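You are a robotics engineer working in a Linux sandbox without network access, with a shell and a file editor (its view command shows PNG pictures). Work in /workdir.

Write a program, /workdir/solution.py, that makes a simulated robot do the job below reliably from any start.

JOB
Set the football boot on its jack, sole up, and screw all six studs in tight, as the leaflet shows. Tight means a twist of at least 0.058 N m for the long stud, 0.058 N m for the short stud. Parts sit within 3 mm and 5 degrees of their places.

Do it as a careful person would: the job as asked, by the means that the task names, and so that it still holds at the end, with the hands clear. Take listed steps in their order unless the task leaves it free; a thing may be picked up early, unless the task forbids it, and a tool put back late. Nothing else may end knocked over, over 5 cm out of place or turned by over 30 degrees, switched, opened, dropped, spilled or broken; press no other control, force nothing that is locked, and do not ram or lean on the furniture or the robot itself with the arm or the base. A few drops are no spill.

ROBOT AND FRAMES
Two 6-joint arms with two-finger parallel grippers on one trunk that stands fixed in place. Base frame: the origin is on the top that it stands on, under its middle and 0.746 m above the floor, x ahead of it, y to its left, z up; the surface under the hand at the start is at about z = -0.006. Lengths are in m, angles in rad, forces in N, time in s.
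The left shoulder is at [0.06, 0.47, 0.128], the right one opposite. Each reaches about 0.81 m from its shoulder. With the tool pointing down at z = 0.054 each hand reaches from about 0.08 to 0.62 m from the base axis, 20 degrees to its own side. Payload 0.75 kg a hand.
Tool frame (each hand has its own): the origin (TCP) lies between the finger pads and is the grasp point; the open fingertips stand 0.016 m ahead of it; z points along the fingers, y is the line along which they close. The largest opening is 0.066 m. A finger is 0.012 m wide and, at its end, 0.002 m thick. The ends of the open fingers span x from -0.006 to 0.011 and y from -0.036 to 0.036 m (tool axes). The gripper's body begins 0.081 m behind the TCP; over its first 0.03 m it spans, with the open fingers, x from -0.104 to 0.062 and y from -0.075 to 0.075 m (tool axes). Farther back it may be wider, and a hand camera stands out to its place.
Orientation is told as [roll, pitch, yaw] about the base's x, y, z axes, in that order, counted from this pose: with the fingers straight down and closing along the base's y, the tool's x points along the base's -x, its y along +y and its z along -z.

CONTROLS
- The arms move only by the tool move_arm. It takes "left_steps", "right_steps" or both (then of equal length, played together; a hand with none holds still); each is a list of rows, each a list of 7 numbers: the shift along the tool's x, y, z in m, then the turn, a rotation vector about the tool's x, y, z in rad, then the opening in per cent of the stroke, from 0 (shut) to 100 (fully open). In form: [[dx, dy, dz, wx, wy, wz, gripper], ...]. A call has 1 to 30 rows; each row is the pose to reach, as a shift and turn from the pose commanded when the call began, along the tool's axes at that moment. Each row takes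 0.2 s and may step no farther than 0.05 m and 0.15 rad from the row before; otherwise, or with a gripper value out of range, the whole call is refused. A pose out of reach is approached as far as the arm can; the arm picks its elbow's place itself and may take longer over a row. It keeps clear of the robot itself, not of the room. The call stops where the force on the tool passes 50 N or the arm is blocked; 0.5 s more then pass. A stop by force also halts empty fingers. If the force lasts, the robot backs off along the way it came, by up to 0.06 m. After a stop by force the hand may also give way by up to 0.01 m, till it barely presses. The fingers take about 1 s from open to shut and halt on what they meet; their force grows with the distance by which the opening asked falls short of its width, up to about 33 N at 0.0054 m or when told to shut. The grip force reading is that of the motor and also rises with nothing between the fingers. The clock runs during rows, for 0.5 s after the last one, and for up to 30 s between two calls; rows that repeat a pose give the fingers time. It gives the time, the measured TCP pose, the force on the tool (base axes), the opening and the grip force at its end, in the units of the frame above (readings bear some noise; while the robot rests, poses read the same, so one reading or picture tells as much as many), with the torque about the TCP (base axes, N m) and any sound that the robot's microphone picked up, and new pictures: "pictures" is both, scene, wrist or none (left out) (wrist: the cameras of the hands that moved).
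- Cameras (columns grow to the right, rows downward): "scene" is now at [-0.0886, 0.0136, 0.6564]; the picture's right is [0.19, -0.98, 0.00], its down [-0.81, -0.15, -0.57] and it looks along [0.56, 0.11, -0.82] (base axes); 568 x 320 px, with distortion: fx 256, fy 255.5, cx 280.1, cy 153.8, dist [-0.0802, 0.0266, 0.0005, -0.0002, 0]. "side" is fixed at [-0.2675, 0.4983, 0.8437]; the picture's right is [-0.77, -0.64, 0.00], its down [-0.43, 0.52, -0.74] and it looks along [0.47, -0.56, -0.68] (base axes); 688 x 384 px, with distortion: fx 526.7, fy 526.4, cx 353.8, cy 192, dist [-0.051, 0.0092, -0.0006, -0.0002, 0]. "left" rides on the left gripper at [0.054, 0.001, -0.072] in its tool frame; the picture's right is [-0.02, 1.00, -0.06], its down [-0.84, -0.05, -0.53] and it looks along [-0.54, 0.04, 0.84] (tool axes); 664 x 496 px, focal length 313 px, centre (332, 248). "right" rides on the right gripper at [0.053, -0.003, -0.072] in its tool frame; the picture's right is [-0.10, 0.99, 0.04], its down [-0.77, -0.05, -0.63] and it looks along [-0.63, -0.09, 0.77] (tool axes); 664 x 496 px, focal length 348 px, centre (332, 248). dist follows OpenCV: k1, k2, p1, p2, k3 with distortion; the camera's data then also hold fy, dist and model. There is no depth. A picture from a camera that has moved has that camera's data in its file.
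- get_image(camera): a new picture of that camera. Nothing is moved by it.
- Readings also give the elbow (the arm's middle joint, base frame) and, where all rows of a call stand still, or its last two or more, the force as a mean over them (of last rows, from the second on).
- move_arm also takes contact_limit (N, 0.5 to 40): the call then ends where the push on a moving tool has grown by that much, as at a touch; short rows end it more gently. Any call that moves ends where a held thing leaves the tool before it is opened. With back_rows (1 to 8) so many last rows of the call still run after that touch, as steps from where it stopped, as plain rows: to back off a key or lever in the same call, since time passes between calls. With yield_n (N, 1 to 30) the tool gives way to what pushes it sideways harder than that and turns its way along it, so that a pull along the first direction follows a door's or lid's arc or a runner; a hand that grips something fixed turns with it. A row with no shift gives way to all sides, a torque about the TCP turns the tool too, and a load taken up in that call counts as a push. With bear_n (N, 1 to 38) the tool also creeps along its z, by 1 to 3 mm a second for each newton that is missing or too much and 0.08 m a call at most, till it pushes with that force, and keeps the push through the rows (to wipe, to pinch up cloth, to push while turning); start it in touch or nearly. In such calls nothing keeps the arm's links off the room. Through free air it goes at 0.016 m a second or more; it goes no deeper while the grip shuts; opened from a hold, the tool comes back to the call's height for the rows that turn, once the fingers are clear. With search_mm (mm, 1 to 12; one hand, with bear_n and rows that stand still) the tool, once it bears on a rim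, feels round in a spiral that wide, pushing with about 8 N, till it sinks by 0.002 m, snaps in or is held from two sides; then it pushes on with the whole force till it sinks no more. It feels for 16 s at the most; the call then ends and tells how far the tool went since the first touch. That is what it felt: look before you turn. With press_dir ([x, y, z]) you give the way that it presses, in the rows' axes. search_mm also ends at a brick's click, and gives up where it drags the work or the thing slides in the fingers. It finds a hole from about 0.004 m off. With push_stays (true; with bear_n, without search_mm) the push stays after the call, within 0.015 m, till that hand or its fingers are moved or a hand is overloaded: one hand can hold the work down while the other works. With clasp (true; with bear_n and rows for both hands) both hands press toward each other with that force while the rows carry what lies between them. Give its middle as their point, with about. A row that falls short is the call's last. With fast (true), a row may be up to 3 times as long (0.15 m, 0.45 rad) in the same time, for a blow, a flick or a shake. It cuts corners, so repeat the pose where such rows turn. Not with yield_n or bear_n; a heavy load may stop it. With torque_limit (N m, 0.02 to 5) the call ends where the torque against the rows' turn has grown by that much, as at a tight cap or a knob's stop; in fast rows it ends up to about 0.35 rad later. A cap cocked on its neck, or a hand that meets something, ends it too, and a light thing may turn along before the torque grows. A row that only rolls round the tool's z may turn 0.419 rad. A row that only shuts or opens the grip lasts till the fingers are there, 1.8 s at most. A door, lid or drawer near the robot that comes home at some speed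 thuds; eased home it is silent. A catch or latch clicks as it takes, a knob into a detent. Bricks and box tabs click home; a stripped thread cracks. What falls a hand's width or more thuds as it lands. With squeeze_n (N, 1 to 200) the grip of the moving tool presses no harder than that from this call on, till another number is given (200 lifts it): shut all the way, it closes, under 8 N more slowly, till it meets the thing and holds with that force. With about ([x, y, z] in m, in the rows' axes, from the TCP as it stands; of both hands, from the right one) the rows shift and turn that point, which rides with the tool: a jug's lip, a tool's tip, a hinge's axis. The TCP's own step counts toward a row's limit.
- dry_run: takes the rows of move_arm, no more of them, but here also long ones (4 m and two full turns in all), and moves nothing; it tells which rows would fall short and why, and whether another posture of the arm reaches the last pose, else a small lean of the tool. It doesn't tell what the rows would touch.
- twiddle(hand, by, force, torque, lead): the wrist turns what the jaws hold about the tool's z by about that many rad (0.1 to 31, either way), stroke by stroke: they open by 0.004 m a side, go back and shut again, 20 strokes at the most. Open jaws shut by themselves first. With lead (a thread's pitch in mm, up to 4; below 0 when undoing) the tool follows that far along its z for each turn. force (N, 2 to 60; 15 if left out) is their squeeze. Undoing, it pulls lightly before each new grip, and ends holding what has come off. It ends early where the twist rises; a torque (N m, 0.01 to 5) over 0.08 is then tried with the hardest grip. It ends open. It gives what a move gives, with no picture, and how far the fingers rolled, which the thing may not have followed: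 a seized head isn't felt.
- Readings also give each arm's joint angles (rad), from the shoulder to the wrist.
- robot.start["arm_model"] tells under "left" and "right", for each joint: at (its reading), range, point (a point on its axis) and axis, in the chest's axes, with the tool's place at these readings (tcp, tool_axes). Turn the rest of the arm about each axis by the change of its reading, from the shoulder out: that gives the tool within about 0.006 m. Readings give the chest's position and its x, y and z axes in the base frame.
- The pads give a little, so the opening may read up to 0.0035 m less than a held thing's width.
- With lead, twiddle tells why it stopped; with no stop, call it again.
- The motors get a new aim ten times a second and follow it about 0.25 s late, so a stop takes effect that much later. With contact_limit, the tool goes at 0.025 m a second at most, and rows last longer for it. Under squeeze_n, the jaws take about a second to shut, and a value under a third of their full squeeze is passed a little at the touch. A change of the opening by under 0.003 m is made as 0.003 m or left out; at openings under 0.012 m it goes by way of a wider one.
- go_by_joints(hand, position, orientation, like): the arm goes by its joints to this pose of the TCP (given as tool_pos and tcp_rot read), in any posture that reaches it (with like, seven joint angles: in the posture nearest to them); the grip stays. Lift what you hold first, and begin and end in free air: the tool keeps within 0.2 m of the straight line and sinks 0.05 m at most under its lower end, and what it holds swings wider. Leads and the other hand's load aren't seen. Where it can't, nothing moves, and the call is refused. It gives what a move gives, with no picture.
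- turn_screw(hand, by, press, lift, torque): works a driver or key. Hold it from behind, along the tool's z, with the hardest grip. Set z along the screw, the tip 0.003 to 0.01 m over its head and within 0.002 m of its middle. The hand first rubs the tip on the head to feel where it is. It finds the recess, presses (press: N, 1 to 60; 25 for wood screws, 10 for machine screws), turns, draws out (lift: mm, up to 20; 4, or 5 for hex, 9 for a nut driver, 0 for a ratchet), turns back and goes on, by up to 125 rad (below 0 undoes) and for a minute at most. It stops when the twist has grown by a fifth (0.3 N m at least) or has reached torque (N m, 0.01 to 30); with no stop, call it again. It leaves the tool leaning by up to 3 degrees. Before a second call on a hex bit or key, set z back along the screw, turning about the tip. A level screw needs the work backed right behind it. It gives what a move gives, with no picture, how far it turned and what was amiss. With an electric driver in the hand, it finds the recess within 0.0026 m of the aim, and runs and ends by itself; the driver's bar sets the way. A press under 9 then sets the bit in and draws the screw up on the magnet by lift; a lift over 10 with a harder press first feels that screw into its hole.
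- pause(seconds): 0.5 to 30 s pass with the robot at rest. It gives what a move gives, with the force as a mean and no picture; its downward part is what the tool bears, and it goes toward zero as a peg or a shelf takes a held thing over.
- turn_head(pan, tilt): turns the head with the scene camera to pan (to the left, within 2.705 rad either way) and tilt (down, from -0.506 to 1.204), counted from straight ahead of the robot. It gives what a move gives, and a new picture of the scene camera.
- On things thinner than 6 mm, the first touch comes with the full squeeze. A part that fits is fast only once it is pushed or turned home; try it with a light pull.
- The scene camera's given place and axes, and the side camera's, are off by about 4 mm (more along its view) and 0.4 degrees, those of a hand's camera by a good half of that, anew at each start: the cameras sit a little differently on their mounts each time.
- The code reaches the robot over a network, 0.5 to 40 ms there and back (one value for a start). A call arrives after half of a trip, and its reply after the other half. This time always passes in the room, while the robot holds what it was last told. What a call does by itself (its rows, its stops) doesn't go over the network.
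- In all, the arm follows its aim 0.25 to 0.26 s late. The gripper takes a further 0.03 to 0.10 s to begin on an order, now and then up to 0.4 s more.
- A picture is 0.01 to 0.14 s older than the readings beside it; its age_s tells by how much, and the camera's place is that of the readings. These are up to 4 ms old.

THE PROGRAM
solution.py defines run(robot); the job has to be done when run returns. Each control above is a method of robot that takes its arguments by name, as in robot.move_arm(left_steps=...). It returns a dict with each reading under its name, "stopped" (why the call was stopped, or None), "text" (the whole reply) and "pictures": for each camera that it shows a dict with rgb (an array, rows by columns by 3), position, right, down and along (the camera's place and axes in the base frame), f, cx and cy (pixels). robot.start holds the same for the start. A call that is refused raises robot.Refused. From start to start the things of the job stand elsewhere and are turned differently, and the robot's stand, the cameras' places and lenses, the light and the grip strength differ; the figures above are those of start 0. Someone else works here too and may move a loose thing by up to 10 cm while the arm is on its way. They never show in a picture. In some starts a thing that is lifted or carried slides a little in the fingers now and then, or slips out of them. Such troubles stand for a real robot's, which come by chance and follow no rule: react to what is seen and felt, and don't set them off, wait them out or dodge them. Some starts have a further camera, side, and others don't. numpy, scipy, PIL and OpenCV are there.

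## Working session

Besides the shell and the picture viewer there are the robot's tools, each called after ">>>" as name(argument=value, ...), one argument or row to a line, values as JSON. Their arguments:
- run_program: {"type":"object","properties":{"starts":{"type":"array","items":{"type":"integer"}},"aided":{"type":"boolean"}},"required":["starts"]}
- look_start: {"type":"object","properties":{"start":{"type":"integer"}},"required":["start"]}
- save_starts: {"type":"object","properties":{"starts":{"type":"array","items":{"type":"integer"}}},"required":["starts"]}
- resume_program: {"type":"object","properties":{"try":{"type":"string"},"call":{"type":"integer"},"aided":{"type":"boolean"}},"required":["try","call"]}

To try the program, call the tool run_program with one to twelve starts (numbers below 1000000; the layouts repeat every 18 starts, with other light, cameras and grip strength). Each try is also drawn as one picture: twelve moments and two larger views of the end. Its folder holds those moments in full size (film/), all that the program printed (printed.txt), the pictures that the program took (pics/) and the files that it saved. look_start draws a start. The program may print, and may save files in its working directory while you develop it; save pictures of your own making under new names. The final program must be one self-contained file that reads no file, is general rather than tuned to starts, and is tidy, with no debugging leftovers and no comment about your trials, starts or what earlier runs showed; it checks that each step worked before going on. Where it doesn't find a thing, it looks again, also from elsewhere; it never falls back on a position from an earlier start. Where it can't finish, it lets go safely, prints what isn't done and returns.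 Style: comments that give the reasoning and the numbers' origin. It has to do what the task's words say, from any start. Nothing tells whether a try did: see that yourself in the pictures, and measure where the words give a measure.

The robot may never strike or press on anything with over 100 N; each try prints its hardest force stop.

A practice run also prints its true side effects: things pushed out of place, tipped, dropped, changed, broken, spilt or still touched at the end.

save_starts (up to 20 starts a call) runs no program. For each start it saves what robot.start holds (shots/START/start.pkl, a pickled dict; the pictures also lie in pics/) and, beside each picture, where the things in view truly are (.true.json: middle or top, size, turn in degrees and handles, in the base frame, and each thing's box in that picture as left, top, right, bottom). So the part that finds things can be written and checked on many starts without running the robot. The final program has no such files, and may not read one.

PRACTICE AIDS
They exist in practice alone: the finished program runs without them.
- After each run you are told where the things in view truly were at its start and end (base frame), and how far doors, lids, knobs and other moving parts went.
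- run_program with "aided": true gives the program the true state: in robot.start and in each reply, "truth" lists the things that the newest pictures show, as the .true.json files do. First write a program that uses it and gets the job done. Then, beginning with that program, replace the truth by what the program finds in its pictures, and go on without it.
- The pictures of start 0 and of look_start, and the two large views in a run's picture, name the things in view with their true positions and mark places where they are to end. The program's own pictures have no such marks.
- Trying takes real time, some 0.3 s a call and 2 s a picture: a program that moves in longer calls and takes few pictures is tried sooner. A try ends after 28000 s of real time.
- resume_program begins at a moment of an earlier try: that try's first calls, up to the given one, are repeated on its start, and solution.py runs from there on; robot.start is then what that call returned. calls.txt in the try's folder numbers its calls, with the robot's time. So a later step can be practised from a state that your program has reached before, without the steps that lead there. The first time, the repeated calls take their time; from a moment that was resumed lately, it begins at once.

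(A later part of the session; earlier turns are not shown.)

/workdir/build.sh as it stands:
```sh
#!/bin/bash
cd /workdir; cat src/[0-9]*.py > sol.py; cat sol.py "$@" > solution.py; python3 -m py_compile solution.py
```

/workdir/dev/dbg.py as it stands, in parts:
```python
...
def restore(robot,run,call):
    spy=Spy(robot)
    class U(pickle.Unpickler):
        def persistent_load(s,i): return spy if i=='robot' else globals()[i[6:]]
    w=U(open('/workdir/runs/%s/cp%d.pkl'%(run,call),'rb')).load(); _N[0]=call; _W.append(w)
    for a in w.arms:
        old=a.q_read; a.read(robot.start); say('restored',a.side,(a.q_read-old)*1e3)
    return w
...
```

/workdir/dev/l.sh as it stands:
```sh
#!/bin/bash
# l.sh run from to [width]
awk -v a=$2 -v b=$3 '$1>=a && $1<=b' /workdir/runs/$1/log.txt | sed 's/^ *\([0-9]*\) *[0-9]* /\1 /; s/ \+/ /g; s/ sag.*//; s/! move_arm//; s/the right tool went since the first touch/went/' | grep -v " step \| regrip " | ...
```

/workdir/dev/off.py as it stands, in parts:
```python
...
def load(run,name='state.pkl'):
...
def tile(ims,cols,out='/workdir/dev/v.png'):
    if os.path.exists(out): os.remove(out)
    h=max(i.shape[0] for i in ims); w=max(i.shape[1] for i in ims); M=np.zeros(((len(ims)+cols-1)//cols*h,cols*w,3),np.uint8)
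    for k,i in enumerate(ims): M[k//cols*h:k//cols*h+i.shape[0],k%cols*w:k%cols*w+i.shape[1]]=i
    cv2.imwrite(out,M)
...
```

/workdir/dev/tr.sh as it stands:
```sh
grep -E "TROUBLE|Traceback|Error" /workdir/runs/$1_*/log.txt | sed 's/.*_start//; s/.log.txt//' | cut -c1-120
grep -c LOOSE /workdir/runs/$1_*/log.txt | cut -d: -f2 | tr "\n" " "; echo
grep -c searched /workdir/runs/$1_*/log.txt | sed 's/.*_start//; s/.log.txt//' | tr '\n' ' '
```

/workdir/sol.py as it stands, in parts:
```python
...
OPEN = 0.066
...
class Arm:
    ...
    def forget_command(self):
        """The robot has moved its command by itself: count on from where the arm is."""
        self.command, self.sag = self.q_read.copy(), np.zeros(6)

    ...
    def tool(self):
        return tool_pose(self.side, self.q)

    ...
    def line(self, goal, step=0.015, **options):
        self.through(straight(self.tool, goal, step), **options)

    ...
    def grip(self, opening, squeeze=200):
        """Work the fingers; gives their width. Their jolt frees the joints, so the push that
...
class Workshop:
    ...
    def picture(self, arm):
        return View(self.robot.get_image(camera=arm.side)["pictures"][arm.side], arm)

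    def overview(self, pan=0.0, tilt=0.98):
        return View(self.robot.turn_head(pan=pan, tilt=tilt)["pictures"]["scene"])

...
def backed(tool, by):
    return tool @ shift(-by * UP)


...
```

>>> run_program(
  starts=[120,121,122,123,124,125,126,127,128,129,130,131],
  aided=false,
)

```text
start 120: the program ran to its end; ended at 1348 s after 859 calls; force stops 0; side effects: none; picture: runs/040_start120/film.png
truly, at the start (base frame, m): football boot middle [0.208, 0.14, 0.034], turned -138.0 degrees; long stud middle [0.213, -0.08, 0.002], turned 7.0 degrees; long stud middle [0.369, -0.038, 0.002], turned 11.0 degrees; short stud middle [0.281, -0.045, 0.011], turned -5.0 degrees; short stud middle [0.27, 0.007, 0.011], turned 109.0 degrees; short stud middle [0.38, -0.176, 0.002], turned -93.0 degrees; short stud middle [0.188, -0.14, 0.002], turned -96.0 degrees; leaflet middle [0.529, 0.082, 0.127], turned -71.0 degrees
truly, at the end (base frame, m): football boot middle [0.264, -0.014, 0.064], turned -83.0 degrees; long stud middle [0.276, 0.051, 0.11], turned 142.0 degrees; long stud middle [0.243, 0.047, 0.109], turned 150.0 degrees; short stud middle [0.287, -0.027, 0.107], turned -8.0 degrees; short stud middle [0.25, -0.076, 0.107], turned 108.0 degrees; short stud middle [0.29, -0.071, 0.107], turned 94.0 degrees; short stud middle [0.248, -0.032, 0.107], turned 141.0 degrees
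Done: the boot sits on its jack and all six studs are tight.

start 121: the program ran to its end; ended at 1316 s after 836 calls; force stops 0; side effects: none; picture: runs/040_start121/film.png
truly, at the start (base frame, m): football boot middle [0.363, 0.158, 0.034], turned -167.0 degrees; long stud middle [0.28, 0.068, 0.002], turned -93.0 degrees; long stud middle [0.175, 0.052, 0.002], turned -126.0 degrees; short stud middle [0.333, -0.101, 0.002], turned 142.0 degrees; short stud middle [0.117, -0.195, 0.002], turned -161.0 degrees; short stud middle [0.396, -0.045, 0.002], turned -58.0 degrees; short stud middle [0.388, 0.037, 0.002], turned -30.0 degrees; leaflet middle [0.537, -0.117, 0.128], turned -99.0 degrees
truly, at the end (base frame, m): football boot middle [0.255, -0.033, 0.065], turned -106.0 degrees; long stud middle [0.259, 0.031, 0.11], turned 22.0 degrees; long stud middle [0.291, 0.022, 0.11], turned 1.0 degrees; short stud middle [0.256, -0.095, 0.108], turned 108.0 degrees; short stud middle [0.272, -0.054, 0.108], turned 151.0 degrees; short stud middle [0.218, -0.084, 0.107], turned 177.0 degrees; short stud middle [0.233, -0.043, 0.108], turned 143.0 degrees
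Done: the boot sits on its jack and all six studs are tight.

start 122: the program ran to its end; ended at 1410 s after 906 calls; force stops 0; side effects: none; picture: runs/040_start122/film.png
truly, at the start (base frame, m): football boot middle [0.236, 0.244, 0.035], turned 175.0 degrees; long stud middle [0.315, -0.022, 0.003], turned 5.0 degrees; long stud middle [0.193, -0.117, 0.003], turned 5.0 degrees; short stud middle [0.254, -0.109, 0.003], turned -33.0 degrees; short stud middle [0.373, -0.169, 0.003], turned -127.0 degrees; short stud middle [0.179, -0.017, 0.003], turned 93.0 degrees; short stud middle [0.269, 0.099, 0.003], turned 43.0 degrees; leaflet middle [0.524, -0.055, 0.128], turned -95.0 degrees
truly, at the end (base frame, m): football boot middle [0.239, -0.001, 0.066], turned -97.0 degrees; long stud middle [0.233, 0.065, 0.113], turned 39.0 degrees; long stud middle [0.267, 0.06, 0.113], turned -94.0 degrees; short stud middle [0.25, -0.063, 0.11], turned -100.0 degrees; short stud middle [0.209, -0.058, 0.11], turned 141.0 degrees; short stud middle [0.218, -0.014, 0.11], turned -29.0 degrees; short stud middle [0.259, -0.019, 0.11], turned 120.0 degrees
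Done: the boot sits on its jack and all six studs are tight.

start 123: the program ran to its end; ended at 1397 s after 879 calls; force stops 0; side effects: none; picture: runs/040_start123/film.png
truly, at the start (base frame, m): football boot middle [0.155, 0.234, 0.038], turned -175.0 degrees; long stud middle [0.184, -0.168, 0.006], turned -51.0 degrees; long stud middle [0.414, -0.069, 0.006], turned 37.0 degrees; short stud middle [0.228, -0.29, 0.006], turned 100.0 degrees; short stud middle [0.269, 0.0, 0.016], turned -180.0 degrees; short stud middle [0.336, 0.09, 0.006], turned -157.0 degrees; short stud middle [0.221, -0.112, 0.006], turned 48.0 degrees; leaflet middle [0.532, 0.055, 0.131], turned -84.0 degrees
truly, at the end (base frame, m): football boot middle [0.247, 0.025, 0.069], turned -83.0 degrees; long stud middle [0.227, 0.086, 0.115], turned 74.0 degrees; long stud middle [0.261, 0.091, 0.115], turned 139.0 degrees; short stud middle [0.272, 0.012, 0.113], turned 108.0 degrees; short stud middle [0.231, 0.007, 0.113], turned -63.0 degrees; short stud middle [0.274, -0.033, 0.112], turned -77.0 degrees; short stud middle [0.233, -0.038, 0.112], turned -133.0 degrees
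Done: the boot sits on its jack and all six studs are tight.

start 124: the program ran to its end; ended at 1325 s after 811 calls; force stops 0; side effects: none; picture: runs/040_start124/film.png
truly, at the start (base frame, m): football boot middle [0.265, 0.266, 0.036], turned -132.0 degrees; long stud middle [0.223, 0.044, 0.005], turned -34.0 degrees; long stud middle [0.171, -0.087, 0.005], turned 53.0 degrees; short stud middle [0.434, -0.138, 0.005], turned -119.0 degrees; short stud middle [0.276, 0.085, 0.014], turned 164.0 degrees; short stud middle [0.421, 0.127, 0.005], turned -69.0 degrees; short stud middle [0.33, -0.224, 0.005], turned 38.0 degrees; leaflet middle [0.605, 0.098, 0.13], turned -87.0 degrees
truly, at the end (base frame, m): football boot middle [0.291, 0.079, 0.066], turned -88.0 degrees; long stud middle [0.309, 0.142, 0.111], turned -31.0 degrees; long stud middle [0.276, 0.141, 0.111], turned -32.0 degrees; short stud middle [0.312, 0.021, 0.108], turned -127.0 degrees; short stud middle [0.313, 0.065, 0.109], turned -7.0 degrees; short stud middle [0.274, 0.063, 0.109], turned 125.0 degrees; short stud middle [0.272, 0.02, 0.108], turned 127.0 degrees
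Done: the boot sits on its jack and all six studs are tight.

start 125: the program ran to its end; ended at 1325 s after 835 calls; force stops 0; side effects: none; picture: runs/040_start125/film.png
truly, at the start (base frame, m): football boot middle [0.173, 0.209, 0.033], turned -134.0 degrees; long stud middle [0.094, -0.102, 0.001], turned 89.0 degrees; long stud middle [0.127, -0.245, 0.001], turned -179.0 degrees; short stud middle [0.372, 0.034, 0.001], turned 112.0 degrees; short stud middle [0.091, -0.159, 0.001], turned -101.0 degrees; short stud middle [0.163, 0.009, 0.001], turned 109.0 degrees; short stud middle [0.161, -0.268, 0.001], turned -127.0 degrees
truly, at the end (base frame, m): football boot middle [0.242, 0.016, 0.064], turned -100.0 degrees; long stud middle [0.274, 0.075, 0.11], turned -41.0 degrees; long stud middle [0.241, 0.081, 0.11], turned -17.0 degrees; short stud middle [0.262, -0.004, 0.108], turned -174.0 degrees; short stud middle [0.211, -0.04, 0.107], turned -35.0 degrees; short stud middle [0.222, 0.003, 0.108], turned 176.0 degrees; short stud middle [0.251, -0.047, 0.107], turned 56.0 degrees
Done: the boot sits on its jack and all six studs are tight.

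start 126: the program ran to its end; ended at 1463 s after 972 calls; force stops 0; side effects: none; picture: runs/040_start126/film.png
truly, at the start (base frame, m): football boot middle [0.278, 0.18, 0.034], turned -162.0 degrees; long stud middle [0.246, -0.271, 0.002], turned -180.0 degrees; long stud middle [0.353, -0.266, 0.002], turned 103.0 degrees; short stud middle [0.303, 0.022, 0.011], turned 146.0 degrees; short stud middle [0.208, -0.091, 0.002], turned 4.0 degrees; short stud middle [0.258, -0.304, 0.002], turned -148.0 degrees; short stud middle [0.328, -0.309, 0.002], turned -128.0 degrees; leaflet middle [0.494, -0.037, 0.127], turned -77.0 degrees
truly, at the end (base frame, m): football boot middle [0.263, -0.015, 0.065], turned -78.0 degrees; long stud middle [0.237, 0.045, 0.112], turned 29.0 degrees; long stud middle [0.271, 0.052, 0.112], turned -103.0 degrees; short stud middle [0.249, -0.034, 0.109], turned -160.0 degrees; short stud middle [0.254, -0.079, 0.109], turned -110.0 degrees; short stud middle [0.289, -0.026, 0.109], turned -93.0 degrees; short stud middle [0.295, -0.07, 0.109], turned 92.0 degrees
Done: the boot sits on its jack and all six studs are tight.

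start 127: the program ran to its end; ended at 1321 s after 840 calls; force stops 0; side effects: none; picture: runs/040_start127/film.png
truly, at the start (base frame, m): football boot middle [0.365, 0.205, 0.028], turned 166.0 degrees; long stud middle [0.23, -0.145, -0.003], turned 159.0 degrees; long stud middle [0.444, 0.109, -0.003], turned 175.0 degrees; short stud middle [0.306, 0.016, 0.007], turned 74.0 degrees; short stud middle [0.21, -0.217, -0.003], turned 19.0 degrees; short stud middle [0.223, -0.004, -0.003], turned -59.0 degrees; short stud middle [0.475, 0.043, -0.003], turned 160.0 degrees; leaflet middle [0.605, 0.038, 0.123], turned -91.0 degrees
truly, at the end (base frame, m): football boot middle [0.327, 0.041, 0.058], turned -92.0 degrees; long stud middle [0.317, 0.102, 0.102], turned -123.0 degrees; long stud middle [0.349, 0.101, 0.102], turned 60.0 degrees; short stud middle [0.31, 0.027, 0.099], turned 83.0 degrees; short stud middle [0.344, -0.017, 0.099], turned -42.0 degrees; short stud middle [0.305, -0.016, 0.099], turned -174.0 degrees; short stud middle [0.348, 0.025, 0.099], turned 40.0 degrees
Done: the boot sits on its jack and all six studs are tight.

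start 128: the program ran to its end; ended at 1553 s after 945 calls; force stops 0; side effects: none; picture: runs/040_start128/film.png
truly, at the start (base frame, m): football boot middle [0.244, 0.239, 0.035], turned 150.0 degrees; long stud middle [0.143, 0.042, 0.003], turned 59.0 degrees; long stud middle [0.261, -0.28, 0.003], turned 76.0 degrees; short stud middle [0.107, -0.066, 0.003], turned -162.0 degrees; short stud middle [0.322, -0.028, 0.003], turned 168.0 degrees; short stud middle [0.294, -0.166, 0.003], turned 3.0 degrees; short stud middle [0.144, -0.25, 0.003], turned 143.0 degrees; leaflet middle [0.486, -0.096, 0.128], turned -107.0 degrees
truly, at the end (base frame, m): football boot middle [0.246, 0.003, 0.065], turned -105.0 degrees; long stud middle [0.25, 0.067, 0.11], turned -130.0 degrees; long stud middle [0.282, 0.058, 0.11], turned -56.0 degrees; short stud middle [0.225, -0.007, 0.108], turned 175.0 degrees; short stud middle [0.263, -0.017, 0.108], turned -165.0 degrees; short stud middle [0.248, -0.059, 0.108], turned -34.0 degrees; short stud middle [0.21, -0.048, 0.108], turned 9.0 degrees
Done: the boot sits on its jack and all six studs are tight.

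start 129: the program ran to its end; ended at 1327 s after 816 calls; force stops 0; side effects: none; picture: runs/040_start129/film.png
truly, at the start (base frame, m): football boot middle [0.241, 0.068, 0.035], turned -172.0 degrees; long stud middle [0.208, -0.017, 0.004], turned 18.0 degrees; long stud middle [0.294, -0.23, 0.004], turned 125.0 degrees; short stud middle [0.348, -0.078, 0.004], turned -94.0 degrees; short stud middle [0.35, -0.211, 0.004], turned -153.0 degrees; short stud middle [0.343, -0.126, 0.004], turned -113.0 degrees; short stud middle [0.125, -0.242, 0.004], turned 139.0 degrees; leaflet middle [0.551, -0.174, 0.129], turned -99.0 degrees
truly, at the end (base frame, m): football boot middle [0.262, -0.094, 0.065], turned -106.0 degrees; long stud middle [0.299, -0.04, 0.11], turned 84.0 degrees; long stud middle [0.267, -0.031, 0.11], turned -83.0 degrees; short stud middle [0.279, -0.115, 0.108], turned 49.0 degrees; short stud middle [0.226, -0.145, 0.107], turned -98.0 degrees; short stud middle [0.241, -0.104, 0.107], turned -101.0 degrees; short stud middle [0.264, -0.155, 0.107], turned 56.0 degrees; leaflet middle [0.551, -0.174, 0.129], turned -99.0 degrees
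Done: the boot sits on its jack and all six studs are tight.

start 130: the program ran to its end; ended at 1249 s after 802 calls; force stops 0; side effects: none; picture: runs/040_start130/film.png
truly, at the start (base frame, m): football boot middle [0.157, 0.244, 0.038], turned -111.0 degrees; long stud middle [0.297, 0.055, 0.004], turned -140.0 degrees; long stud middle [0.34, -0.04, 0.004], turned -82.0 degrees; short stud middle [0.153, 0.032, 0.004], turned 70.0 degrees; short stud middle [0.384, -0.156, 0.004], turned -48.0 degrees; short stud middle [0.298, 0.141, 0.004], turned -5.0 degrees; short stud middle [0.253, -0.081, 0.004], turned -77.0 degrees; leaflet middle [0.503, 0.044, 0.129], turned -76.0 degrees
truly, at the end (base frame, m): football boot middle [0.227, 0.027, 0.069], turned -83.0 degrees; long stud middle [0.206, 0.09, 0.117], turned -138.0 degrees; long stud middle [0.241, 0.095, 0.117], turned -56.0 degrees; short stud middle [0.252, 0.014, 0.114], turned -79.0 degrees; short stud middle [0.213, -0.037, 0.114], turned 29.0 degrees; short stud middle [0.211, 0.009, 0.114], turned -119.0 degrees; short stud middle [0.254, -0.032, 0.114], turned -90.0 degrees
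Done: the boot sits on its jack and all six studs are tight.

start 131: the program ran to its end; ended at 1325 s after 818 calls; force stops 0; side effects: none; picture: runs/040_start131/film.png
truly, at the start (base frame, m): football boot middle [0.266, 0.287, 0.04], turned -173.0 degrees; long stud middle [0.381, 0.026, 0.007], turned 169.0 degrees; long stud middle [0.19, 0.123, 0.017], turned 131.0 degrees; short stud middle [0.126, -0.032, 0.007], turned 146.0 degrees; short stud middle [0.265, 0.103, 0.017], turned 157.0 degrees; short stud middle [0.16, -0.157, 0.007], turned -97.0 degrees; short stud middle [0.208, 0.093, 0.017], turned -9.0 degrees
truly, at the end (base frame, m): football boot middle [0.221, 0.074, 0.072], turned -83.0 degrees; long stud middle [0.235, 0.142, 0.119], turned 113.0 degrees; long stud middle [0.2, 0.137, 0.119], turned 93.0 degrees; short stud middle [0.248, 0.015, 0.116], turned -8.0 degrees; short stud middle [0.246, 0.061, 0.117], turned 108.0 degrees; short stud middle [0.207, 0.01, 0.116], turned 20.0 degrees; short stud middle [0.205, 0.056, 0.117], turned 91.0 degrees
Done: the boot sits on its jack and all six studs are tight.
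```

```bash
cd /workdir; bash dev/tr.sh 040; grep -h "readings" runs/040_*/log.txt | awk '{print $4, $5}' | sort -n | awk '{a[NR]=$0} END{print NR; for(i=1;i<=8;i++)print a[i]; print a[int(NR/2)]; print a[NR]}'; grep -h TIGHT runs/040_*/log.txt | awk '{printf "%s ", $6; if(NR%6==0)print ""}'
```

```text
125: 115  226 TROUBLE the left arm was stopped in row 6 (left hand): the held thing left the tool; the commanded pose is
128: 133  295 TROUBLE the left arm was stopped in row 8 (left hand): the held thing left the tool; the commanded pose is
128: 156  359 TROUBLE the boot lies where the fingers cannot get round it
128: 158  363 TROUBLE the boot lies where the fingers cannot get round it
128: 176  427 TROUBLE the boot lies where the fingers cannot get round it
0 0 0 0 0 0 2 0 1 0 1 0 
120:1 121:1 122:1 123:4 124:2 125:1 126:1 127:1 128:1 129:1 130:1 131:1 92
0.119 0.058
0.126 0.058
0.138 0.058
0.148 0.058
0.160 0.058
0.166 0.238
0.167 0.058
0.174 0.058
0.244 0.238
0.352 0.238
5.157 5.177 5.149 5.170 5.170 5.176 
6.056 6.065 6.048 6.040 6.054 6.054 
6.162 6.188 6.180 6.214 6.186 6.180 
5.285 5.277 5.282 5.290 5.276 5.302 
5.140 5.141 5.109 5.130 5.135 5.147 
6.600 6.597 6.611 6.604 6.630 6.590 
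6.685 6.710 7.635 6.698 6.727 6.676 
5.961 5.967 5.969 5.994 5.967 5.975 
5.880 5.882 6.195 5.885 5.909 5.894 
5.704 5.700 5.699 5.712 5.713 5.712 
4.880 4.709 4.736 4.723 4.707 4.745 
4.801 4.815 4.812 4.793 4.812 4.804 
```

View /workdir/runs/040_start126/film.png

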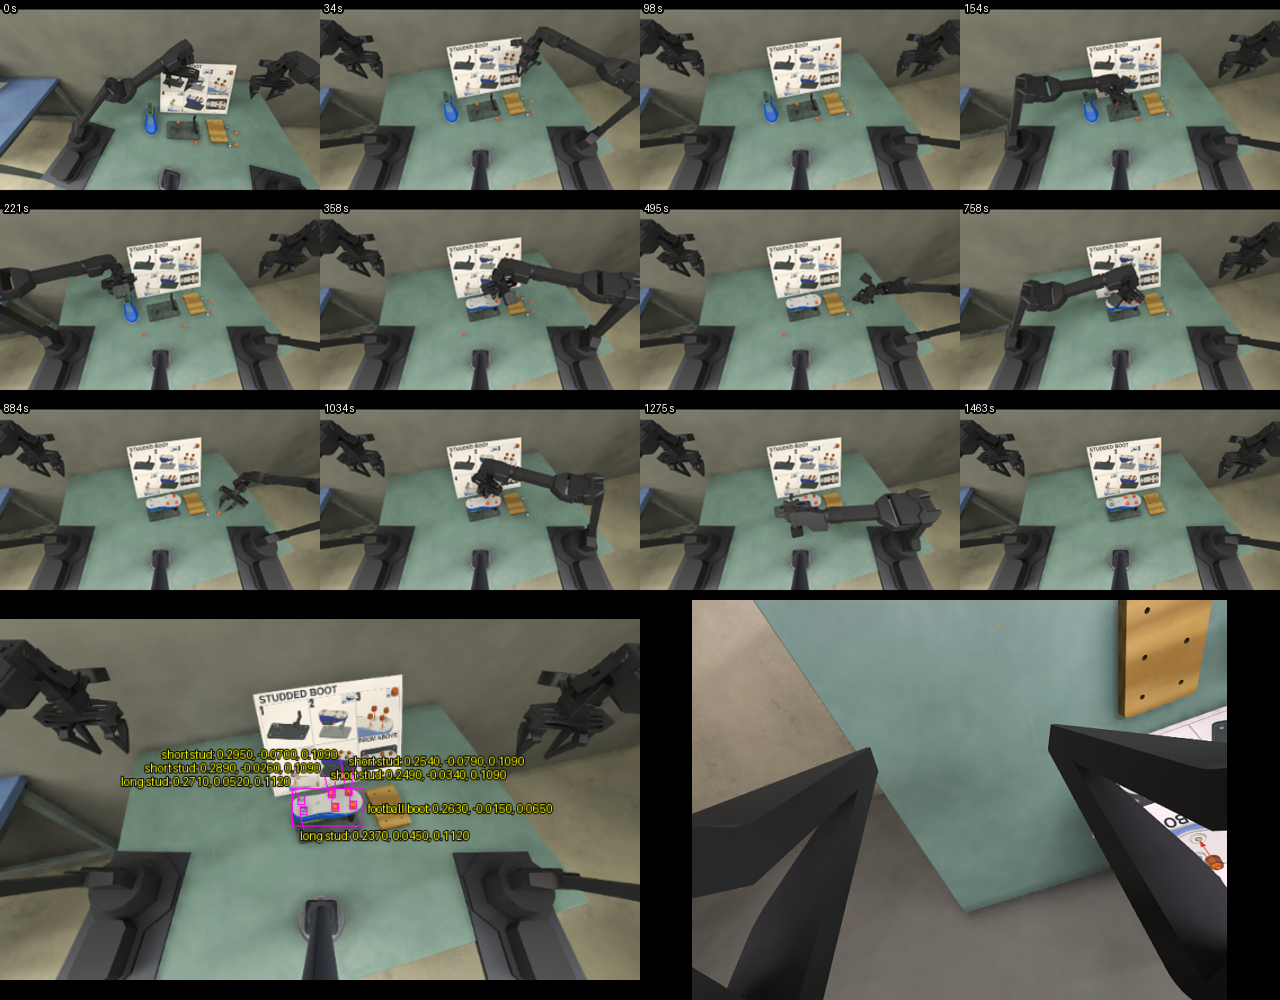

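```bash
cd /workdir && dev/l.sh 040_start128 122 225 150; echo; dev/l.sh 040_start125 105 130 150; cat dev/stud.sh; bash dev/stud.sh 040_start126 3 | cut -c1-900; bash dev/stud.sh 040_start128 3 | cut -c1-900
```

```text
122 inspect 40 short 1.469 [ 269.28 -284.72 3.39] est y149 t89 | truth None 0.557
122 checkpoint 122 cleared
125 boot 0.932 0.012 [0. 0. 1.]
127 boot close 0.829 [-0.21 -1.01 0. ] [0. 0. 1.]
130 grasped w24.8 g33 F[ 2.3 -1.1 4. ] T[-0.03 0.42 -0.06]
133  ['stopped in row 8 (left hand): the held thing left the tool; the commanded pose is now the measured one'] ('left', [0.3317, 0.2061, 0.1452], [0.
133 TROUBLE the left arm was stopped in row 8 (left hand): the held thing left the tool; the commanded pose is now the measured one
138 seated 43 0.074 [ 2.7 -8.37 -0.11] [0. 0. 0.]
142 boot 0.956 0.009 [ 0. 1. -0.08]
144 boot close 0.941 [ 2.21 -0.25 6.6 ] [-0.05 0.98 -0.17]
147 grasped w55.0 g33 F[-2.9 5.6 0.1] T[-0.18 0.05 -0.15]
154 boot 0.930 0.087 [ 0.06 0.99 -0.16]
156 boot 0.959 0.016 [-0.11 0.96 -0.25]
156 TROUBLE the boot lies where the fingers cannot get round it
158 boot 0.928 0.026 [-0.12 0.99 -0.01]
158 TROUBLE the boot lies where the fingers cannot get round it
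160 boot 0.961 0.023 [-0.09 0.97 -0.22]
162 boot close 0.949 [-5.63 -3.08 4.84] [ 0.08 0.98 -0.2 ]
165 grasped w53.1 g33 F[ 0.9 -0.5 1. ] T[-0.07 0.1 -0.06]
174 boot 0.950 0.053 [ 0.1 0.98 -0.18]
176 boot 0.959 0.011 [-0. 0.96 -0.28]
176 TROUBLE the boot lies where the fingers cannot get round it
178 boot 0.950 0.017 [ 0.13 0.98 -0.14]
180 boot close 0.930 [-1.9 0.5 8.57] [ 0.08 0.96 -0.28]
183 grasped w57.5 g33 F[-0.8 1.7 0.1] T[-0.17 -0.13 -0.09]
190 boot 0.931 0.014 [0. 0. 1.]
192 boot close 0.869 [ 1.31 -0.09 0. ] [0. 0. 1.]
195 grasped w24.6 g33 F[3.2 1.8 1. ] T[-0.12 0.14 -0.15]
201 passing [ 5.57 -0.26 2.63] [-0.02 0.01 0.01]
203 nearer 0.681 [325.35 187.9 137.75]
212 held 0.382 [ 0.2 -0.6 -0.39] [-0. 0. 0.]
215 held 0.459 [ 0.03 -0.15 -0.18] [0. 0. 0.]
217 held 0.459 [ 0.24 -0.41 0.36] [-0. 0. 0.]
220 held 0.468 [-2.27 0.21 1.32] [-0. 0.16 -0.01]
220 searched [ -0.12 -1.48 -14.85] slope -0.002 w53.1 g34 F[ -5.6 -13.4 5.4] T[0.15 0.12 0.02]
224 seated 64 0.711 [ 0.28 0.68 -1.71] [-0.02 -0.01 -0.01]
224 checkpoint 224 next stud
224 plan right 3 slant 55.000

107 inspect 27 short 1.473 [345.14 166.15 1.3 ] est y88 t89 | truth None 0.569
107 checkpoint 107 cleared
109 boot 0.952 0.013 [0. 0. 1.]
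111 boot close 0.890 [-0.05 -0.14 -0. ] [0. 0. 1.]
114 grasped w25.5 g33 F[ 2. 0.3 -0.3] T[-0.11 0.01 -0.02]
115  ['stopped in row 6 (left hand): the held thing left the tool; the commanded pose is now the measured one'] ('left', [0.1971, 0.2301, 0.1155], [1.
115 TROUBLE the left arm was stopped in row 6 (left hand): the held thing left the tool; the commanded pose is now the measured one
120 seated 30 0.131 [-2.12 -2.78 6.21] [ 0. 0. -0.03]
124 boot 0.959 0.013 [0. 0. 1.]
126 boot close 0.897 [ 0.57 -0. 0. ] [0. 0. 1.]
129 grasped w25.5 g33 F[ 1.2 -1.9 1.5] T[0.18 0.22 0.06]
#!/bin/bash
# stud.sh run n [lines]: log of the n-th started stud
awk -v k=$2 '/checkpoint.*started/{n++} n==k' /workdir/runs/$1/log.txt | grep -v "socket\|   !" | cut -c10-170 | sed 's/ \+/ /g; s/ sag.*//' | awk '{if($1=="step") printf "%s/%d ",$3,$4*100; else print "\n"$0}' | grep -v '^$' | head -${3:-40}
 checkpoint 416 started
 standing 51 0.588 0.641 [-0.27 -0.26 12.01] gap 6.518 -0.024 est y153 t0 | truth None
 regrip [0.18 1.19 0. ] w14.5 g7 F[-2.5 5.7 -0.1] T[-0.08 -0.07 -0.01]
 regrip [ 0.88 -0.12 -0.81] w14.2 g9 F[ 3.8 -7.6 -0.7] T[0.01 0.07 0.07]
 regrip [-0.32 -0.62 0.64] w14.5 g7 F[ 1.9 -6.3 -0.5] T[ 0.02 0.05 -0.01]
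 regrip [-0.8 0.89 0.09] w14.5 g9 F[ 0.3 -3.5 2.3] T[0.17 0.17 0.13]
 regrip [-0.81 2.2 -0.19] w14.2 g9 F[-4.3 12.2 -1.2] T[-0.1 -0.05 0.07]
 regrip [-0.7 0.59 -1.62] w14.5 g8 F[-0.8 -1.2 -0.3] T[-0.12 0.04 -0.02]
 regrip [-0.79 1.09 -0.78] w14.5 g8 F[ 0.5 -4.3 -0.6] T[-0.12 -0.02 0.09]
 regrip [-0.38 0.58 -1.17] w14.5 g8 F[ 3.7 -10.8 4.1] T[ 0.12 0.16 -0.04]
 regrip [-0.73 -0.31 0.91] w13.9 g18 F[-1. 1.7 -0.1] T[0.03 0.14 0.06]
13.9/9 13.9/9 13.9/10 13.9/9 13.9/10 13.9/7 13.9/12 13.9/10 13.9/11 13.9/9 13.9/9 13.9/10 13.9/11 13.9/9 13.9/11 13.9/12 13.9/9 13.9/10 13.9/8 13.9/10 13.9/6 13.9/11 13.9/12 
 regrip [-0.81 -0.22 0.5 ] w13.9 g19 F[ 2.2 -2.9 4.5] T[ 0.05 -0.08 -0.01]
13.9/12 13.9/10 13.9/10 13.9/13 13.9/8 13.9/10 13.9/14 13.9/12 13.9/8 13.9/10 13.9/6 13.9/10 13.9/11 13.9/13 13.9/11 13.9/6 13.9/12 13.9/10 13.9/15 13.9/9 13.9/12 
 regrip [-1.2 0.89 1.87] w13.9 g19 F[ 2.3 -7.3 2.9] T[0.15 0.05 0.01]
13.9/12 13.9/13 13.9/9 13.9/5 13.9/10 13.9/12 13.9/12 13.9/17 14.2/35 
 readings 0.198 0.238 0.104 7.621
14.5/33 
 readings 0.126 0.058 0.104 7.635
 standing 53 0.624 0.594 [-0.36 -0.16 5.04] gap -0.452 0.021 est y111 t0 | truth None
 TIGHT short 2 7.635
 checkpoint 548 next stud
 pick 55 right short 1.548 [ 0.02 -0.15 -0.02] [ 0.6 -5.99 -28.63] 1.488 est y-146 t89 | truth None
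 gripped [ 0.71 -0.3 0.68] 0.015
 inspect 56 short 1.610 [ 244.86 -334.49 0.41] est y151 t89 | truth None 0.569
 plan right 3 slant 47.000
 pick 57 right short 1.627 [-0.28 -0.5 -0. ] [ -0.66 -2.56 -25.16] 1.676 est y150 t89 | truth None
 gripped [-0.15 0.81 -0.12] 0.015
 in hand 58 0.433 0.438 [ 0.18 -0.45 0.45] est y90 t0 | truth None
 so 0.433 0.428 [ 0.19 -0.45 -0. ] [ 0. -0. -0.02]
 down [-0.3 0.25 0.18] [1.62 2.7 0.09] w15.4 g33 F[-0.3 3.4 6.9] T[-0.14 0.05 0.02]
 in hand 59 0.324 0.289 [ 0.22 -1.2 3.58] est y76 t0 | truth None
 so 0.324 0.327 [-0.37 -2.03 -0.02] [0. 0. 0.]
 caught? [-0.99 4.06 -1.85] [-2.87 -3.27 1.41] [ 0.32 -0.12 -0.94] w15.4 g33 F[ -1.1 -10.3 0.1] T[ 0. -0.02 0.15]
 push 4.000 1.469 [ 1.56 -3.18 -0.5 ] w15.4 g33 F[ 1.5 12.4 -1.8] T[-0.1 0.11 -0.03]
 push 5.500 3.751 [ 3.76 -2.07 -0.89] w15.4 g33 F[ 3. 12.5 -0.6] T[-0.15 0.1 0.03]
 push 7.000 4.770 [ 4.79 -1.65 -0.27] w15.4 g33 F[ 3.1 12.4 -0.8] T[-0.14 0.11 -0.03]
 push 8.500 5.973 [ 6.02 -1.19 -0.86] w15.4 g33 F[ 1.3 11.2 -0.3] T[-0.12 0.13 -0.01]
 in hand 60 0.327 0.428 [-0.13 0.3 -3.71] est y75 t0 | truth None
 so 0.327 0.341 [-0.13 0.35 0. ] [-0. -0. -0.01]
 checkpoint 493 started
 standing 82 0.573 0.524 [-0.17 0.18 10.74] gap 5.422 0.016 est y89 t0 | truth None
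 regrip [ 0.47 -0.07 0.06] w13.8 g9 F[-0.5 0.5 -0.7] T[0.1 0.01 0.02]
 regrip [ 0.37 0.52 -1.16] w14.0 g8 F[ 3.3 -10.7 0.8] T[ 0.11 -0.03 -0.01]
 regrip [-0.55 0.07 1.57] w14.3 g7 F[ 0.5 -0.1 0. ] T[ 0. -0.03 0. ]
 regrip [-2.02 -0.45 1.2 ] w15.0 g8 F[-2. 4.8 -0.2] T[-0.04 0. -0.02]
 regrip [-1.15 -0.75 0.37] w15.6 g8 F[-0.8 -1.2 0.2] T[-0.01 0.14 -0.01]
 regrip [-1.31 0.52 -1.96] w15.9 g9 F[-2.4 4.8 -0.1] T[-0.11 -0.07 -0.05]
 regrip [-1.93 -0.36 -0.31] w15.4 g9 F[-0.5 0.2 -0.7] T[-0.16 0.07 0.01]
 regrip [-0.19 0.7 -0.37] w15.0 g19 F[ 0.3 -3.1 4.7] T[0.18 0.11 0.09]
15.0/12 15.0/10 15.0/17 15.0/8 15.0/11 15.0/12 15.0/13 14.7/14 14.7/9 14.7/8 14.7/14 14.7/11 14.7/13 14.7/15 14.7/12 14.7/12 14.7/14 14.7/13 14.7/14 14.7/12 14.7/10 
 regrip [-0.04 0.56 -0.78] w14.5 g20 F[-2.3 4.2 -0.8] T[ 0.12 -0.03 0.07]
14.5/15 14.5/12 14.5/12 14.5/14 14.5/15 14.5/14 14.5/9 14.3/12 14.3/14 14.3/11 14.3/12 14.3/12 14.3/11 14.3/16 13.6/7 13.6/35 13.8/50 
 readings 0.284 0.238 0.123 6.195
 standing 84 0.550 0.539 [-0.2 0.03 4.87] gap -0.455 0.028 est y85 t0 | truth None
 TIGHT short 2 6.195
 checkpoint 601 next stud
 plan right 1 slant 63.000
 pick 86 right short 1.293 [-0.49 -0.52 0.53] [ 1.23 -1.62 -23.87] 1.290 est y3 t89 | truth None
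 gripped [ 0.2 -0.9 -0.19] 0.015
 in hand 87 0.483 0.497 [ 0.13 -0.2 1.46] est y-150 t0 | truth None
 so 0.483 0.482 [ 0.15 -0.19 -0.03] [ 0. -0. -0.01]
 down [-0.18 -0.81 -2.07] [ 2.07 -0.3 -0.77] w15.0 g33 F[-0.1 -5.8 8.9] T[-0.07 0.1 0.12]
 in hand 88 0.423 0.422 [-0.01 -0.1 0.4 ] est y-172 t1 | truth None
 so 0.423 0.417 [-0.06 -0.11 -0.06] [ 0. -0. -0.13]
 caught? [0.57 0.04 0.44] [-0.16 0.69 -0.09] [-0.14 0.49 -0.86] w14.7 g33 F[ 4.9 -1.9 -0.4] T[0.07 0.11 0.22]
 push 4.000 1.609 [ 1.62 0.68 -0. ] w14.7 g33 F[ 9.5 12.2 -7.7] T[-0.09 -0.13 -0.06]
```

```bash
cd /workdir && sed -n '144,154p;162,174p' runs/040_start128/calls.txt | tr '\n' ';'; cd dev; cat > t62.py <<'E'
from off import *
w,V,S=load('040_start128')
ks=[v.no for v in V if 140<=v.call<=190]
ims=[]
for k in ks:
    im=cv2.resize(V[k].rgb[...,::-1],(332,248)); cv2.putText(im,'%d %s'%(V[k].call,V[k].arm and V[k].arm.side),(3,14),0,.5,(0,255,255)); ims.append(im)
tile(ims,4)
E
python3 t62.py; sed -n 1,140p ../src/50_boot.py
```

```text
144 363.6 s get_image;145 368.6 s move_arm;146 370.3 s move_arm;147 371.7 s move_arm;148 373.8 s move_arm;149 379.5 s move_arm;150 382.2 s move_arm;151 383.6 s move_arm;152 386.8 s move_arm;153 391.8 s move_arm;154 391.8 s get_image;162 407.9 s get_image;163 413.2 s move_arm;164 415.0 s move_arm;165 416.5 s move_arm;166 418.6 s move_arm;167 426.5 s move_arm;168 433.0 s move_arm;169 437.1 s move_arm;170 439.5 s move_arm;171 440.4 s move_arm;172 443.7 s move_arm;173 448.8 s move_arm;174 448.8 s get_image;# ----------------------------------------------------------------- the boot
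# Its frame: under the last's pin hole, on the plane that it stands on; x toward the toe.

# Cuts across the blue upper: x, y of the middle, half width, top.
UPPER = np.array([(-44, 0, 5, 40), (-40, 0, 14, 54), (-30, 0, 24, 60), (-15, 0, 27.5, 61),
                  (0, 0, 27.5, 61), (18, 0, 27, 62), (36, 0, 27, 63), (55, 1.5, 30, 59),
                  (75, 4, 35, 50), (95, 5.5, 37, 42), (112, 6.5, 34.5, 36), (126, 7, 27, 29),
                  (135, 7, 18, 20), (139, 7, 7, 13)])
WELT, LAST_TOP = 9.0, 80.0
# The mouths of the threaded inserts: four in the forefoot, then two in the heel.
SOCKETS = np.array([(x, y + side * apart, 0) for x, y, apart in
                    ((107.9, 6.1, 20.65), (62.7, 2.35, 20.65), (-18.2, 0, 17.1)) for side in (1, -1)])
INSERT, BOSS = 4.1, 9.6         # radii of the brass and of the raised ring round it
# The sole's outline, 2 mm back from the bosses.
SOLE = np.array([(x, y, 2) for x, y in (
    (-45.1, -6.6), (-43.1, -14), (-39.3, -20.4), (-33.4, -25.1), (-26.3, -27.8), (-2.2, -28.3),
    (18.1, -26.8), (36.9, -26.8), (50.6, -27.8), (72.3, -32.1), (86.2, -33), (93.8, -32.7),
    (106.3, -30.1), (114, -27.6), (123.4, -22.7), (129.5, -17.7), (133.7, -12), (138.4, -1.5),
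    (138.5, 14.1), (136.2, 21.5), (132.9, 27.9), (128.3, 33.3), (122.9, 37.2), (117.6, 39.7),
    (110, 41.5), (98.8, 42.3), (89.5, 42), (82, 40.8), (69.6, 37.6), (49.3, 30.6), (30.7, 27.4),
    (21.9, 26.8), (5.6, 28.1), (-25.5, 28.2), (-33.4, 25.3), (-39.3, 20.4), (-43, 14.3), (-45, 6.6))])


def stadium(back, front, radius, heights):
    return np.vstack([ring(radius, z, 12) + [x, 0, 0] for z in heights
                      for x in (back + radius, front - radius)])


def boot_pieces():
    """The boot as convex pieces of 48 points each: those of sole, upper, and collar with last."""
    angles = np.linspace(0, math.pi, 24)
    reach = (np.abs(np.cos(angles)) ** 2.8 + np.sin(angles) ** 2.8) ** (-1 / 2.8)   # a squarish arch
    x, middle, half, top = UPPER.T[:, :, None]
    layers = []
    for height in (2 + 0 * top, top):
        cuts = np.stack([x + 0 * angles, middle + half * reach * np.cos(angles),
                         WELT + (height - WELT) * reach * np.sin(angles)], -1)
        layers.append(np.hstack([cuts[:-1], cuts[1:]]))
    return *layers, np.array([stadium(-36, 46, 19, (60, 63)), stadium(-30, 40, 13, (62, LAST_TOP))])


PIECES = boot_pieces()


def boot_solids(frame, mm):
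    parts = [((-46, -28, 2), (62, 28, 50), 24), ((-42, -22, 2), (60, 22, 64), 20),
             ((-31, -13.5, 2), (41, 13.5, LAST_TOP), 13), ((52, -33, 2), (140, 44, 28), 34),
             ((40, -24, 2), (118, 33, 42), 24), ((40, -20, 2), (88, 25, 54), 18)]
    return [box(frame, np.array(low) * mm, np.array(high) * mm, rounding * mm)
            for low, high, rounding in parts]


def boot_balls(mm):
    points = np.vstack([SOLE[::2], PIECES[1][::2, 27::4].reshape(-1, 3), PIECES[2][1, 24::2]])
    return np.column_stack([points, np.full(len(points), 3)]) * mm


def blue_patch(view, bench):
    """The largest blue patch on the table, with the gaps that the laces leave closed."""
    blue = is_blue(blur(view.rgb, 0.7)).astype(np.uint8) * view.free
    rows, columns = np.nonzero(blue)
    places = view.on_level(np.column_stack([columns, rows]), bench.table + 0.02)
    blue[rows, columns] = np.all(np.abs(places[:, :2] - [0.3, 0]) < [0.35, 0.5], 1)
    if bench.leaflet is not None:       # it has pictures of the boot
        blue[rows, columns] &= ~Solids(bench.sheet()).hide(view.eye, places)
    labels, _ = ndimage.label(cv2.dilate(blue, np.ones((7, 7))))
    blue *= labels == 1 + np.argmax(np.bincount(labels.ravel(), blue.ravel(), 2)[1:])
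    size = 3 + 2 * int(blue.sum() ** 0.5 / 40)
    return cv2.morphologyEx(blue, cv2.MORPH_CLOSE, np.ones((size, size)))


def blue_overlap(view, patch, boot, mm):
    """0 to 1: how well the blue of a boot at this pose would cover the patch."""
    eye = carry(inverse(boot), view.eye)[2] / mm
    order = (0, 1, 2) if eye > 62 else (0, 2, 1) if eye > WELT else (2, 1, 0)    # far to near
    drawn = np.zeros_like(patch)
    for layer in order:
        pixels = np.clip(view.project(carry(boot, PIECES[layer] * mm)) - 0.5, -3000, 3000)
        for piece in (8 * pixels).astype(np.int32):
            cv2.fillConvexPoly(drawn, cv2.convexHull(piece), int(layer == 1), shift=3)
    drawn &= view.free
    return cv2.countNonZero(drawn & patch) / (1 + cv2.countNonZero(drawn | patch))


def find_boot(views, bench):
    """The boot's pose from the shape of its blue, and how well that fits."""
    patches = [blue_patch(view, bench) for view in views]
    middle = np.array([65, 0, 30]) * bench.mm       # that of the blue

    def placed(row):
        return pose(Rotation.from_euler("xyz", row[3:]).as_matrix(), row[:3]) @ shift(-middle)

    def score(rows):
        return np.array([np.mean([blue_overlap(view, patch, placed(row), bench.mm)
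                                  for view, patch in zip(views, patches)]) for row in rows])

    def best_of(rolls, spread, kept):
        starts = [(*place, roll, 0, way) for roll in rolls for way in np.radians(np.arange(0, 360, 60))]
        rough = sorted((climb(score, start, spread, 5, 25) for start in starts), key=itemgetter(1))
        return max((climb(score, row, 0.4 * spread, 10, 30 * kept) for row, _ in rough[-kept:]),
                   key=itemgetter(1))

    pixel = np.nan_to_num(ndimage.center_of_mass(patches[0] + 1e-9))[::-1]
    place = views[0].on_level(pixel, bench.table + middle[2])
    row, fit = best_of([0], np.array([0.012, 0.012, 0, 0, 0, 0.3]), 1)
    if fit < 0.75:      # a boot that stands on its sole fits by 0.8 to 0.97, so it may have fallen
        fallen, better = best_of([0, 1.8, -1.8, math.pi], np.array([0.012] * 3 + [0.3, 0.2, 0.3]), 3)
        if better > fit + 0.1:
            row, fit = fallen, better
    return placed(row), fit


def dark_marks(view):
    """The middles of dark oval marks on an even, bright ground."""
    blue = blur(view.rgb[..., 2], 0.8)          # brass is dark in blue even where it glints
    ground = cv2.morphologyEx(blue, cv2.MORPH_CLOSE, np.ones((75, 75)))
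    marks, corner = [], np.array(blue.shape[::-1]) - 1
    for share in (0.65, 0.52, 0.4, 0.3):
        dark = (blue < share * ground).astype(np.uint8)
        for contour in cv2.findContours(dark, cv2.RETR_LIST, cv2.CHAIN_APPROX_NONE)[0]:
            hull = cv2.convexHull(contour)[:, 0]
            moments = cv2.moments(hull)
            if not 20 < moments["m00"] < 6000:
                continue
            middle = np.array([moments["m10"], moments["m01"]]) / moments["m00"]
            inner, outer = (sample(blue, np.clip(middle + k * (hull - middle) + 0.5, 1, corner))
                            for k in (0.5, 1.7))
            if np.median(inner) < 0.65 * np.percentile(outer, 10) and all(
                    length(middle - mark) > 2 + 0.5 * moments["m00"] ** 0.5 for mark in marks):
                marks.append(middle + 0.5)
    return np.reshape(marks, (-1, 2))


def match_sole(view, expected, mm, reach):
    """The boot's pose, within `reach` of the expected one, that puts most sockets on marks."""
    sockets, marks = SOCKETS * mm, dark_marks(view)
    rays = view.ray(marks)
    flat = rays @ view.camera[:3, :3]
    flat = flat[:, :2] / flat[:, 2:]
    near = [np.nonzero(np.linalg.norm(np.cross(rays, place - view.eye), axis=1) < reach)[0]
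```

View /workdir/dev/v.png

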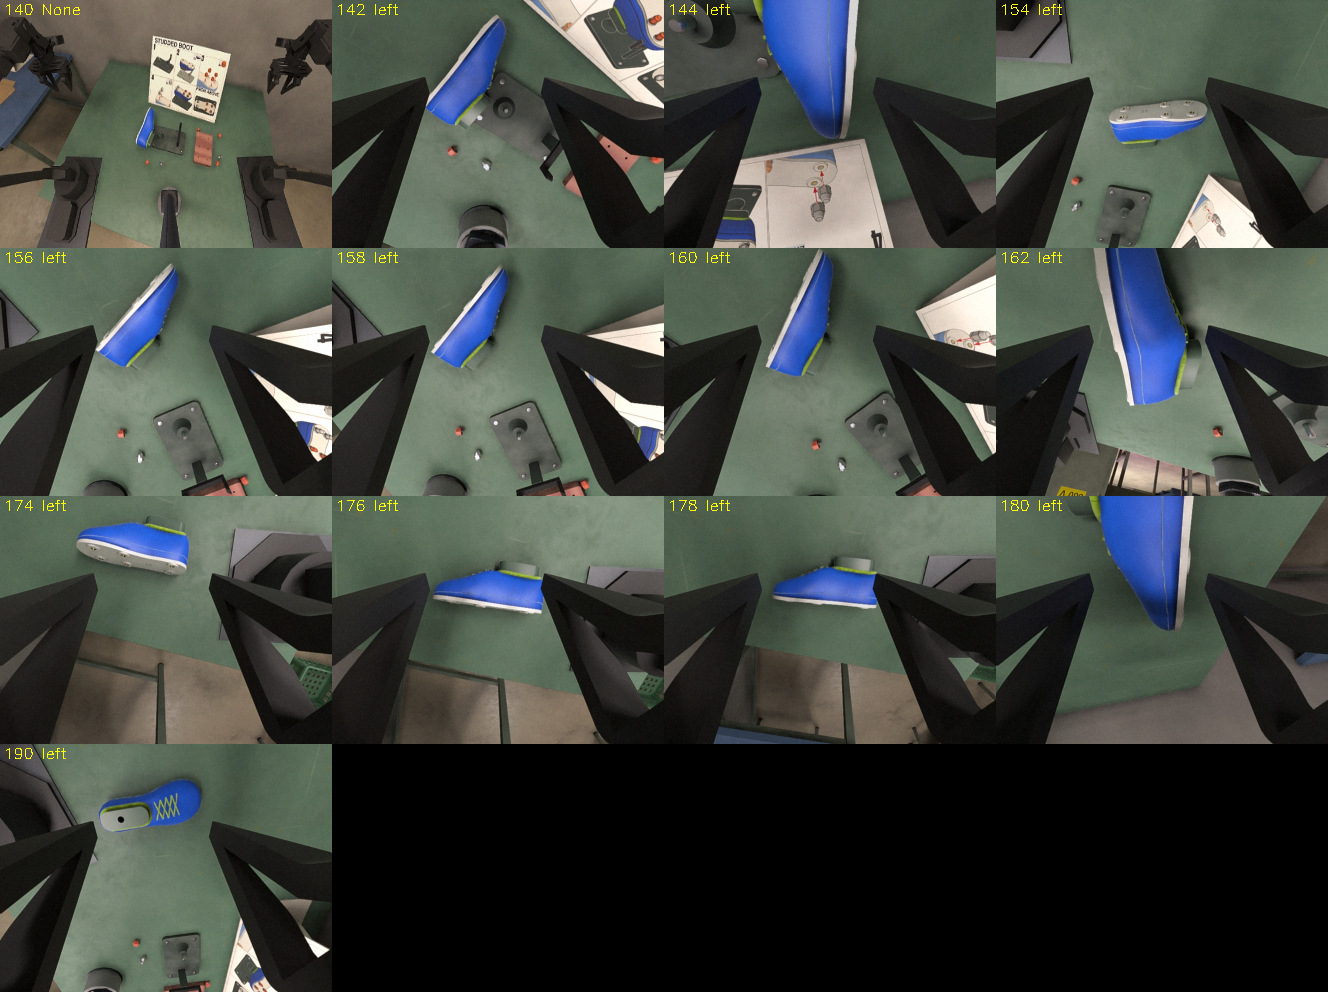

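```bash
cd /workdir && cat > dev/e30.py <<'E'

def run(robot):
    w=restore(robot,'040_start128',122); a=w.left; a.opening=0; a.forget_command()
    def show(tag):
        v=w.overview(0.5,0.95); v2=w.picture(a)
        t=[t for t in TRUTH[0] if 'boot' in t['name']]
        print(tag,t and {k:t[0][k] for k in t[0] if k!='box'},'w',a.width,'tool',np.round(a.tool[:3],3).tolist(),'table',w.bench.table)
    show('before')
    a.grip(OPEN); show('open')
    a.line(backed(a.tool,0.06),0.005); show('back')
E
./build.sh dev/dbg.py dev/e30.py
```

```text
(no output)
```

>>> resume_program(
  try="040_start128",
  call=150,
  aided=true,
)

```text
start 128: the program ran to its end; ended at 390 s after 8 calls; force stops 0; side effects: boot is still touched; picture: runs/041_start128/film.png
truly, at the start (base frame, m): football boot middle [0.244, 0.239, 0.035], turned 150.0 degrees; long stud middle [0.143, 0.042, 0.003], turned 59.0 degrees; long stud middle [0.261, -0.28, 0.003], turned 76.0 degrees; short stud middle [0.107, -0.066, 0.003], turned -162.0 degrees; short stud middle [0.322, -0.028, 0.003], turned 168.0 degrees; short stud middle [0.294, -0.166, 0.003], turned 3.0 degrees; short stud middle [0.144, -0.25, 0.003], turned 143.0 degrees; leaflet middle [0.486, -0.096, 0.128], turned -107.0 degrees
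truly, at the end (base frame, m): football boot middle [0.307, 0.344, 0.046], turned 12.0 degrees; long stud middle [0.143, 0.042, 0.003], turned 59.0 degrees; long stud middle [0.171, -0.268, 0.003], turned 102.0 degrees; short stud middle [0.152, 0.113, 0.003], turned 149.0 degrees; short stud middle [0.268, -0.288, 0.003], turned 149.0 degrees; short stud middle [0.294, -0.166, 0.003], turned 3.0 degrees; short stud middle [0.144, -0.25, 0.003], turned 143.0 degrees
before {'name': 'football boot', 'centre': [0.29, 0.308, 0.054], 'size': [0.176, 0.072, 0.078], 'yaw': 7.0, 'tilt': 157, 'foot_top_z': [-0.011, 0.118]} w 0.0492 tool [[-0.921, 0.145, -0.361, 0.329], [0.389, 0.379, -0.84, 0.322], [0.015, -0.914, -0.405, 0.053]] table -0.003773179059042711
open {'name': 'football boot', 'centre': [0.289, 0.31, 0.043], 'size': [0.176, 0.072, 0.078], 'yaw': 8.0, 'tilt': 159, 'foot_top_z': [-0.007, 0.093]} w 0.066 tool [[-0.901, 0.196, -0.386, 0.323], [0.433, 0.411, -0.802, 0.328], [0.001, -0.89, -0.455, 0.039]] table -0.003773179059042711
back {'name': 'football boot', 'centre': [0.307, 0.344, 0.046], 'size': [0.176, 0.072, 0.078], 'yaw': 12.0, 'tilt': 147, 'foot_top_z': [-0.008, 0.1]} w 0.066 tool [[-0.873, 0.246, -0.42, 0.338], [0.487, 0.433, -0.758, 0.378], [-0.005, -0.867, -0.498, 0.051]] table -0.003773179059042711
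```

```bash
cd /workdir && python3 - <<'E'
import cv2,numpy as np
r=[cv2.imread('runs/041_start128/v%03d.png'%k) for k in range(6)]
a=np.hstack([cv2.resize(r[k][90:230,130:330],(420,294),interpolation=cv2.INTER_CUBIC) for k in (0,2,4)])
b=np.hstack([cv2.resize(r[k],(420,314)) for k in (1,3,5)])
import os; os.remove('dev/v.png'); cv2.imwrite('dev/v.png',np.vstack([a,b]))
E
```

```text
(no output)
```

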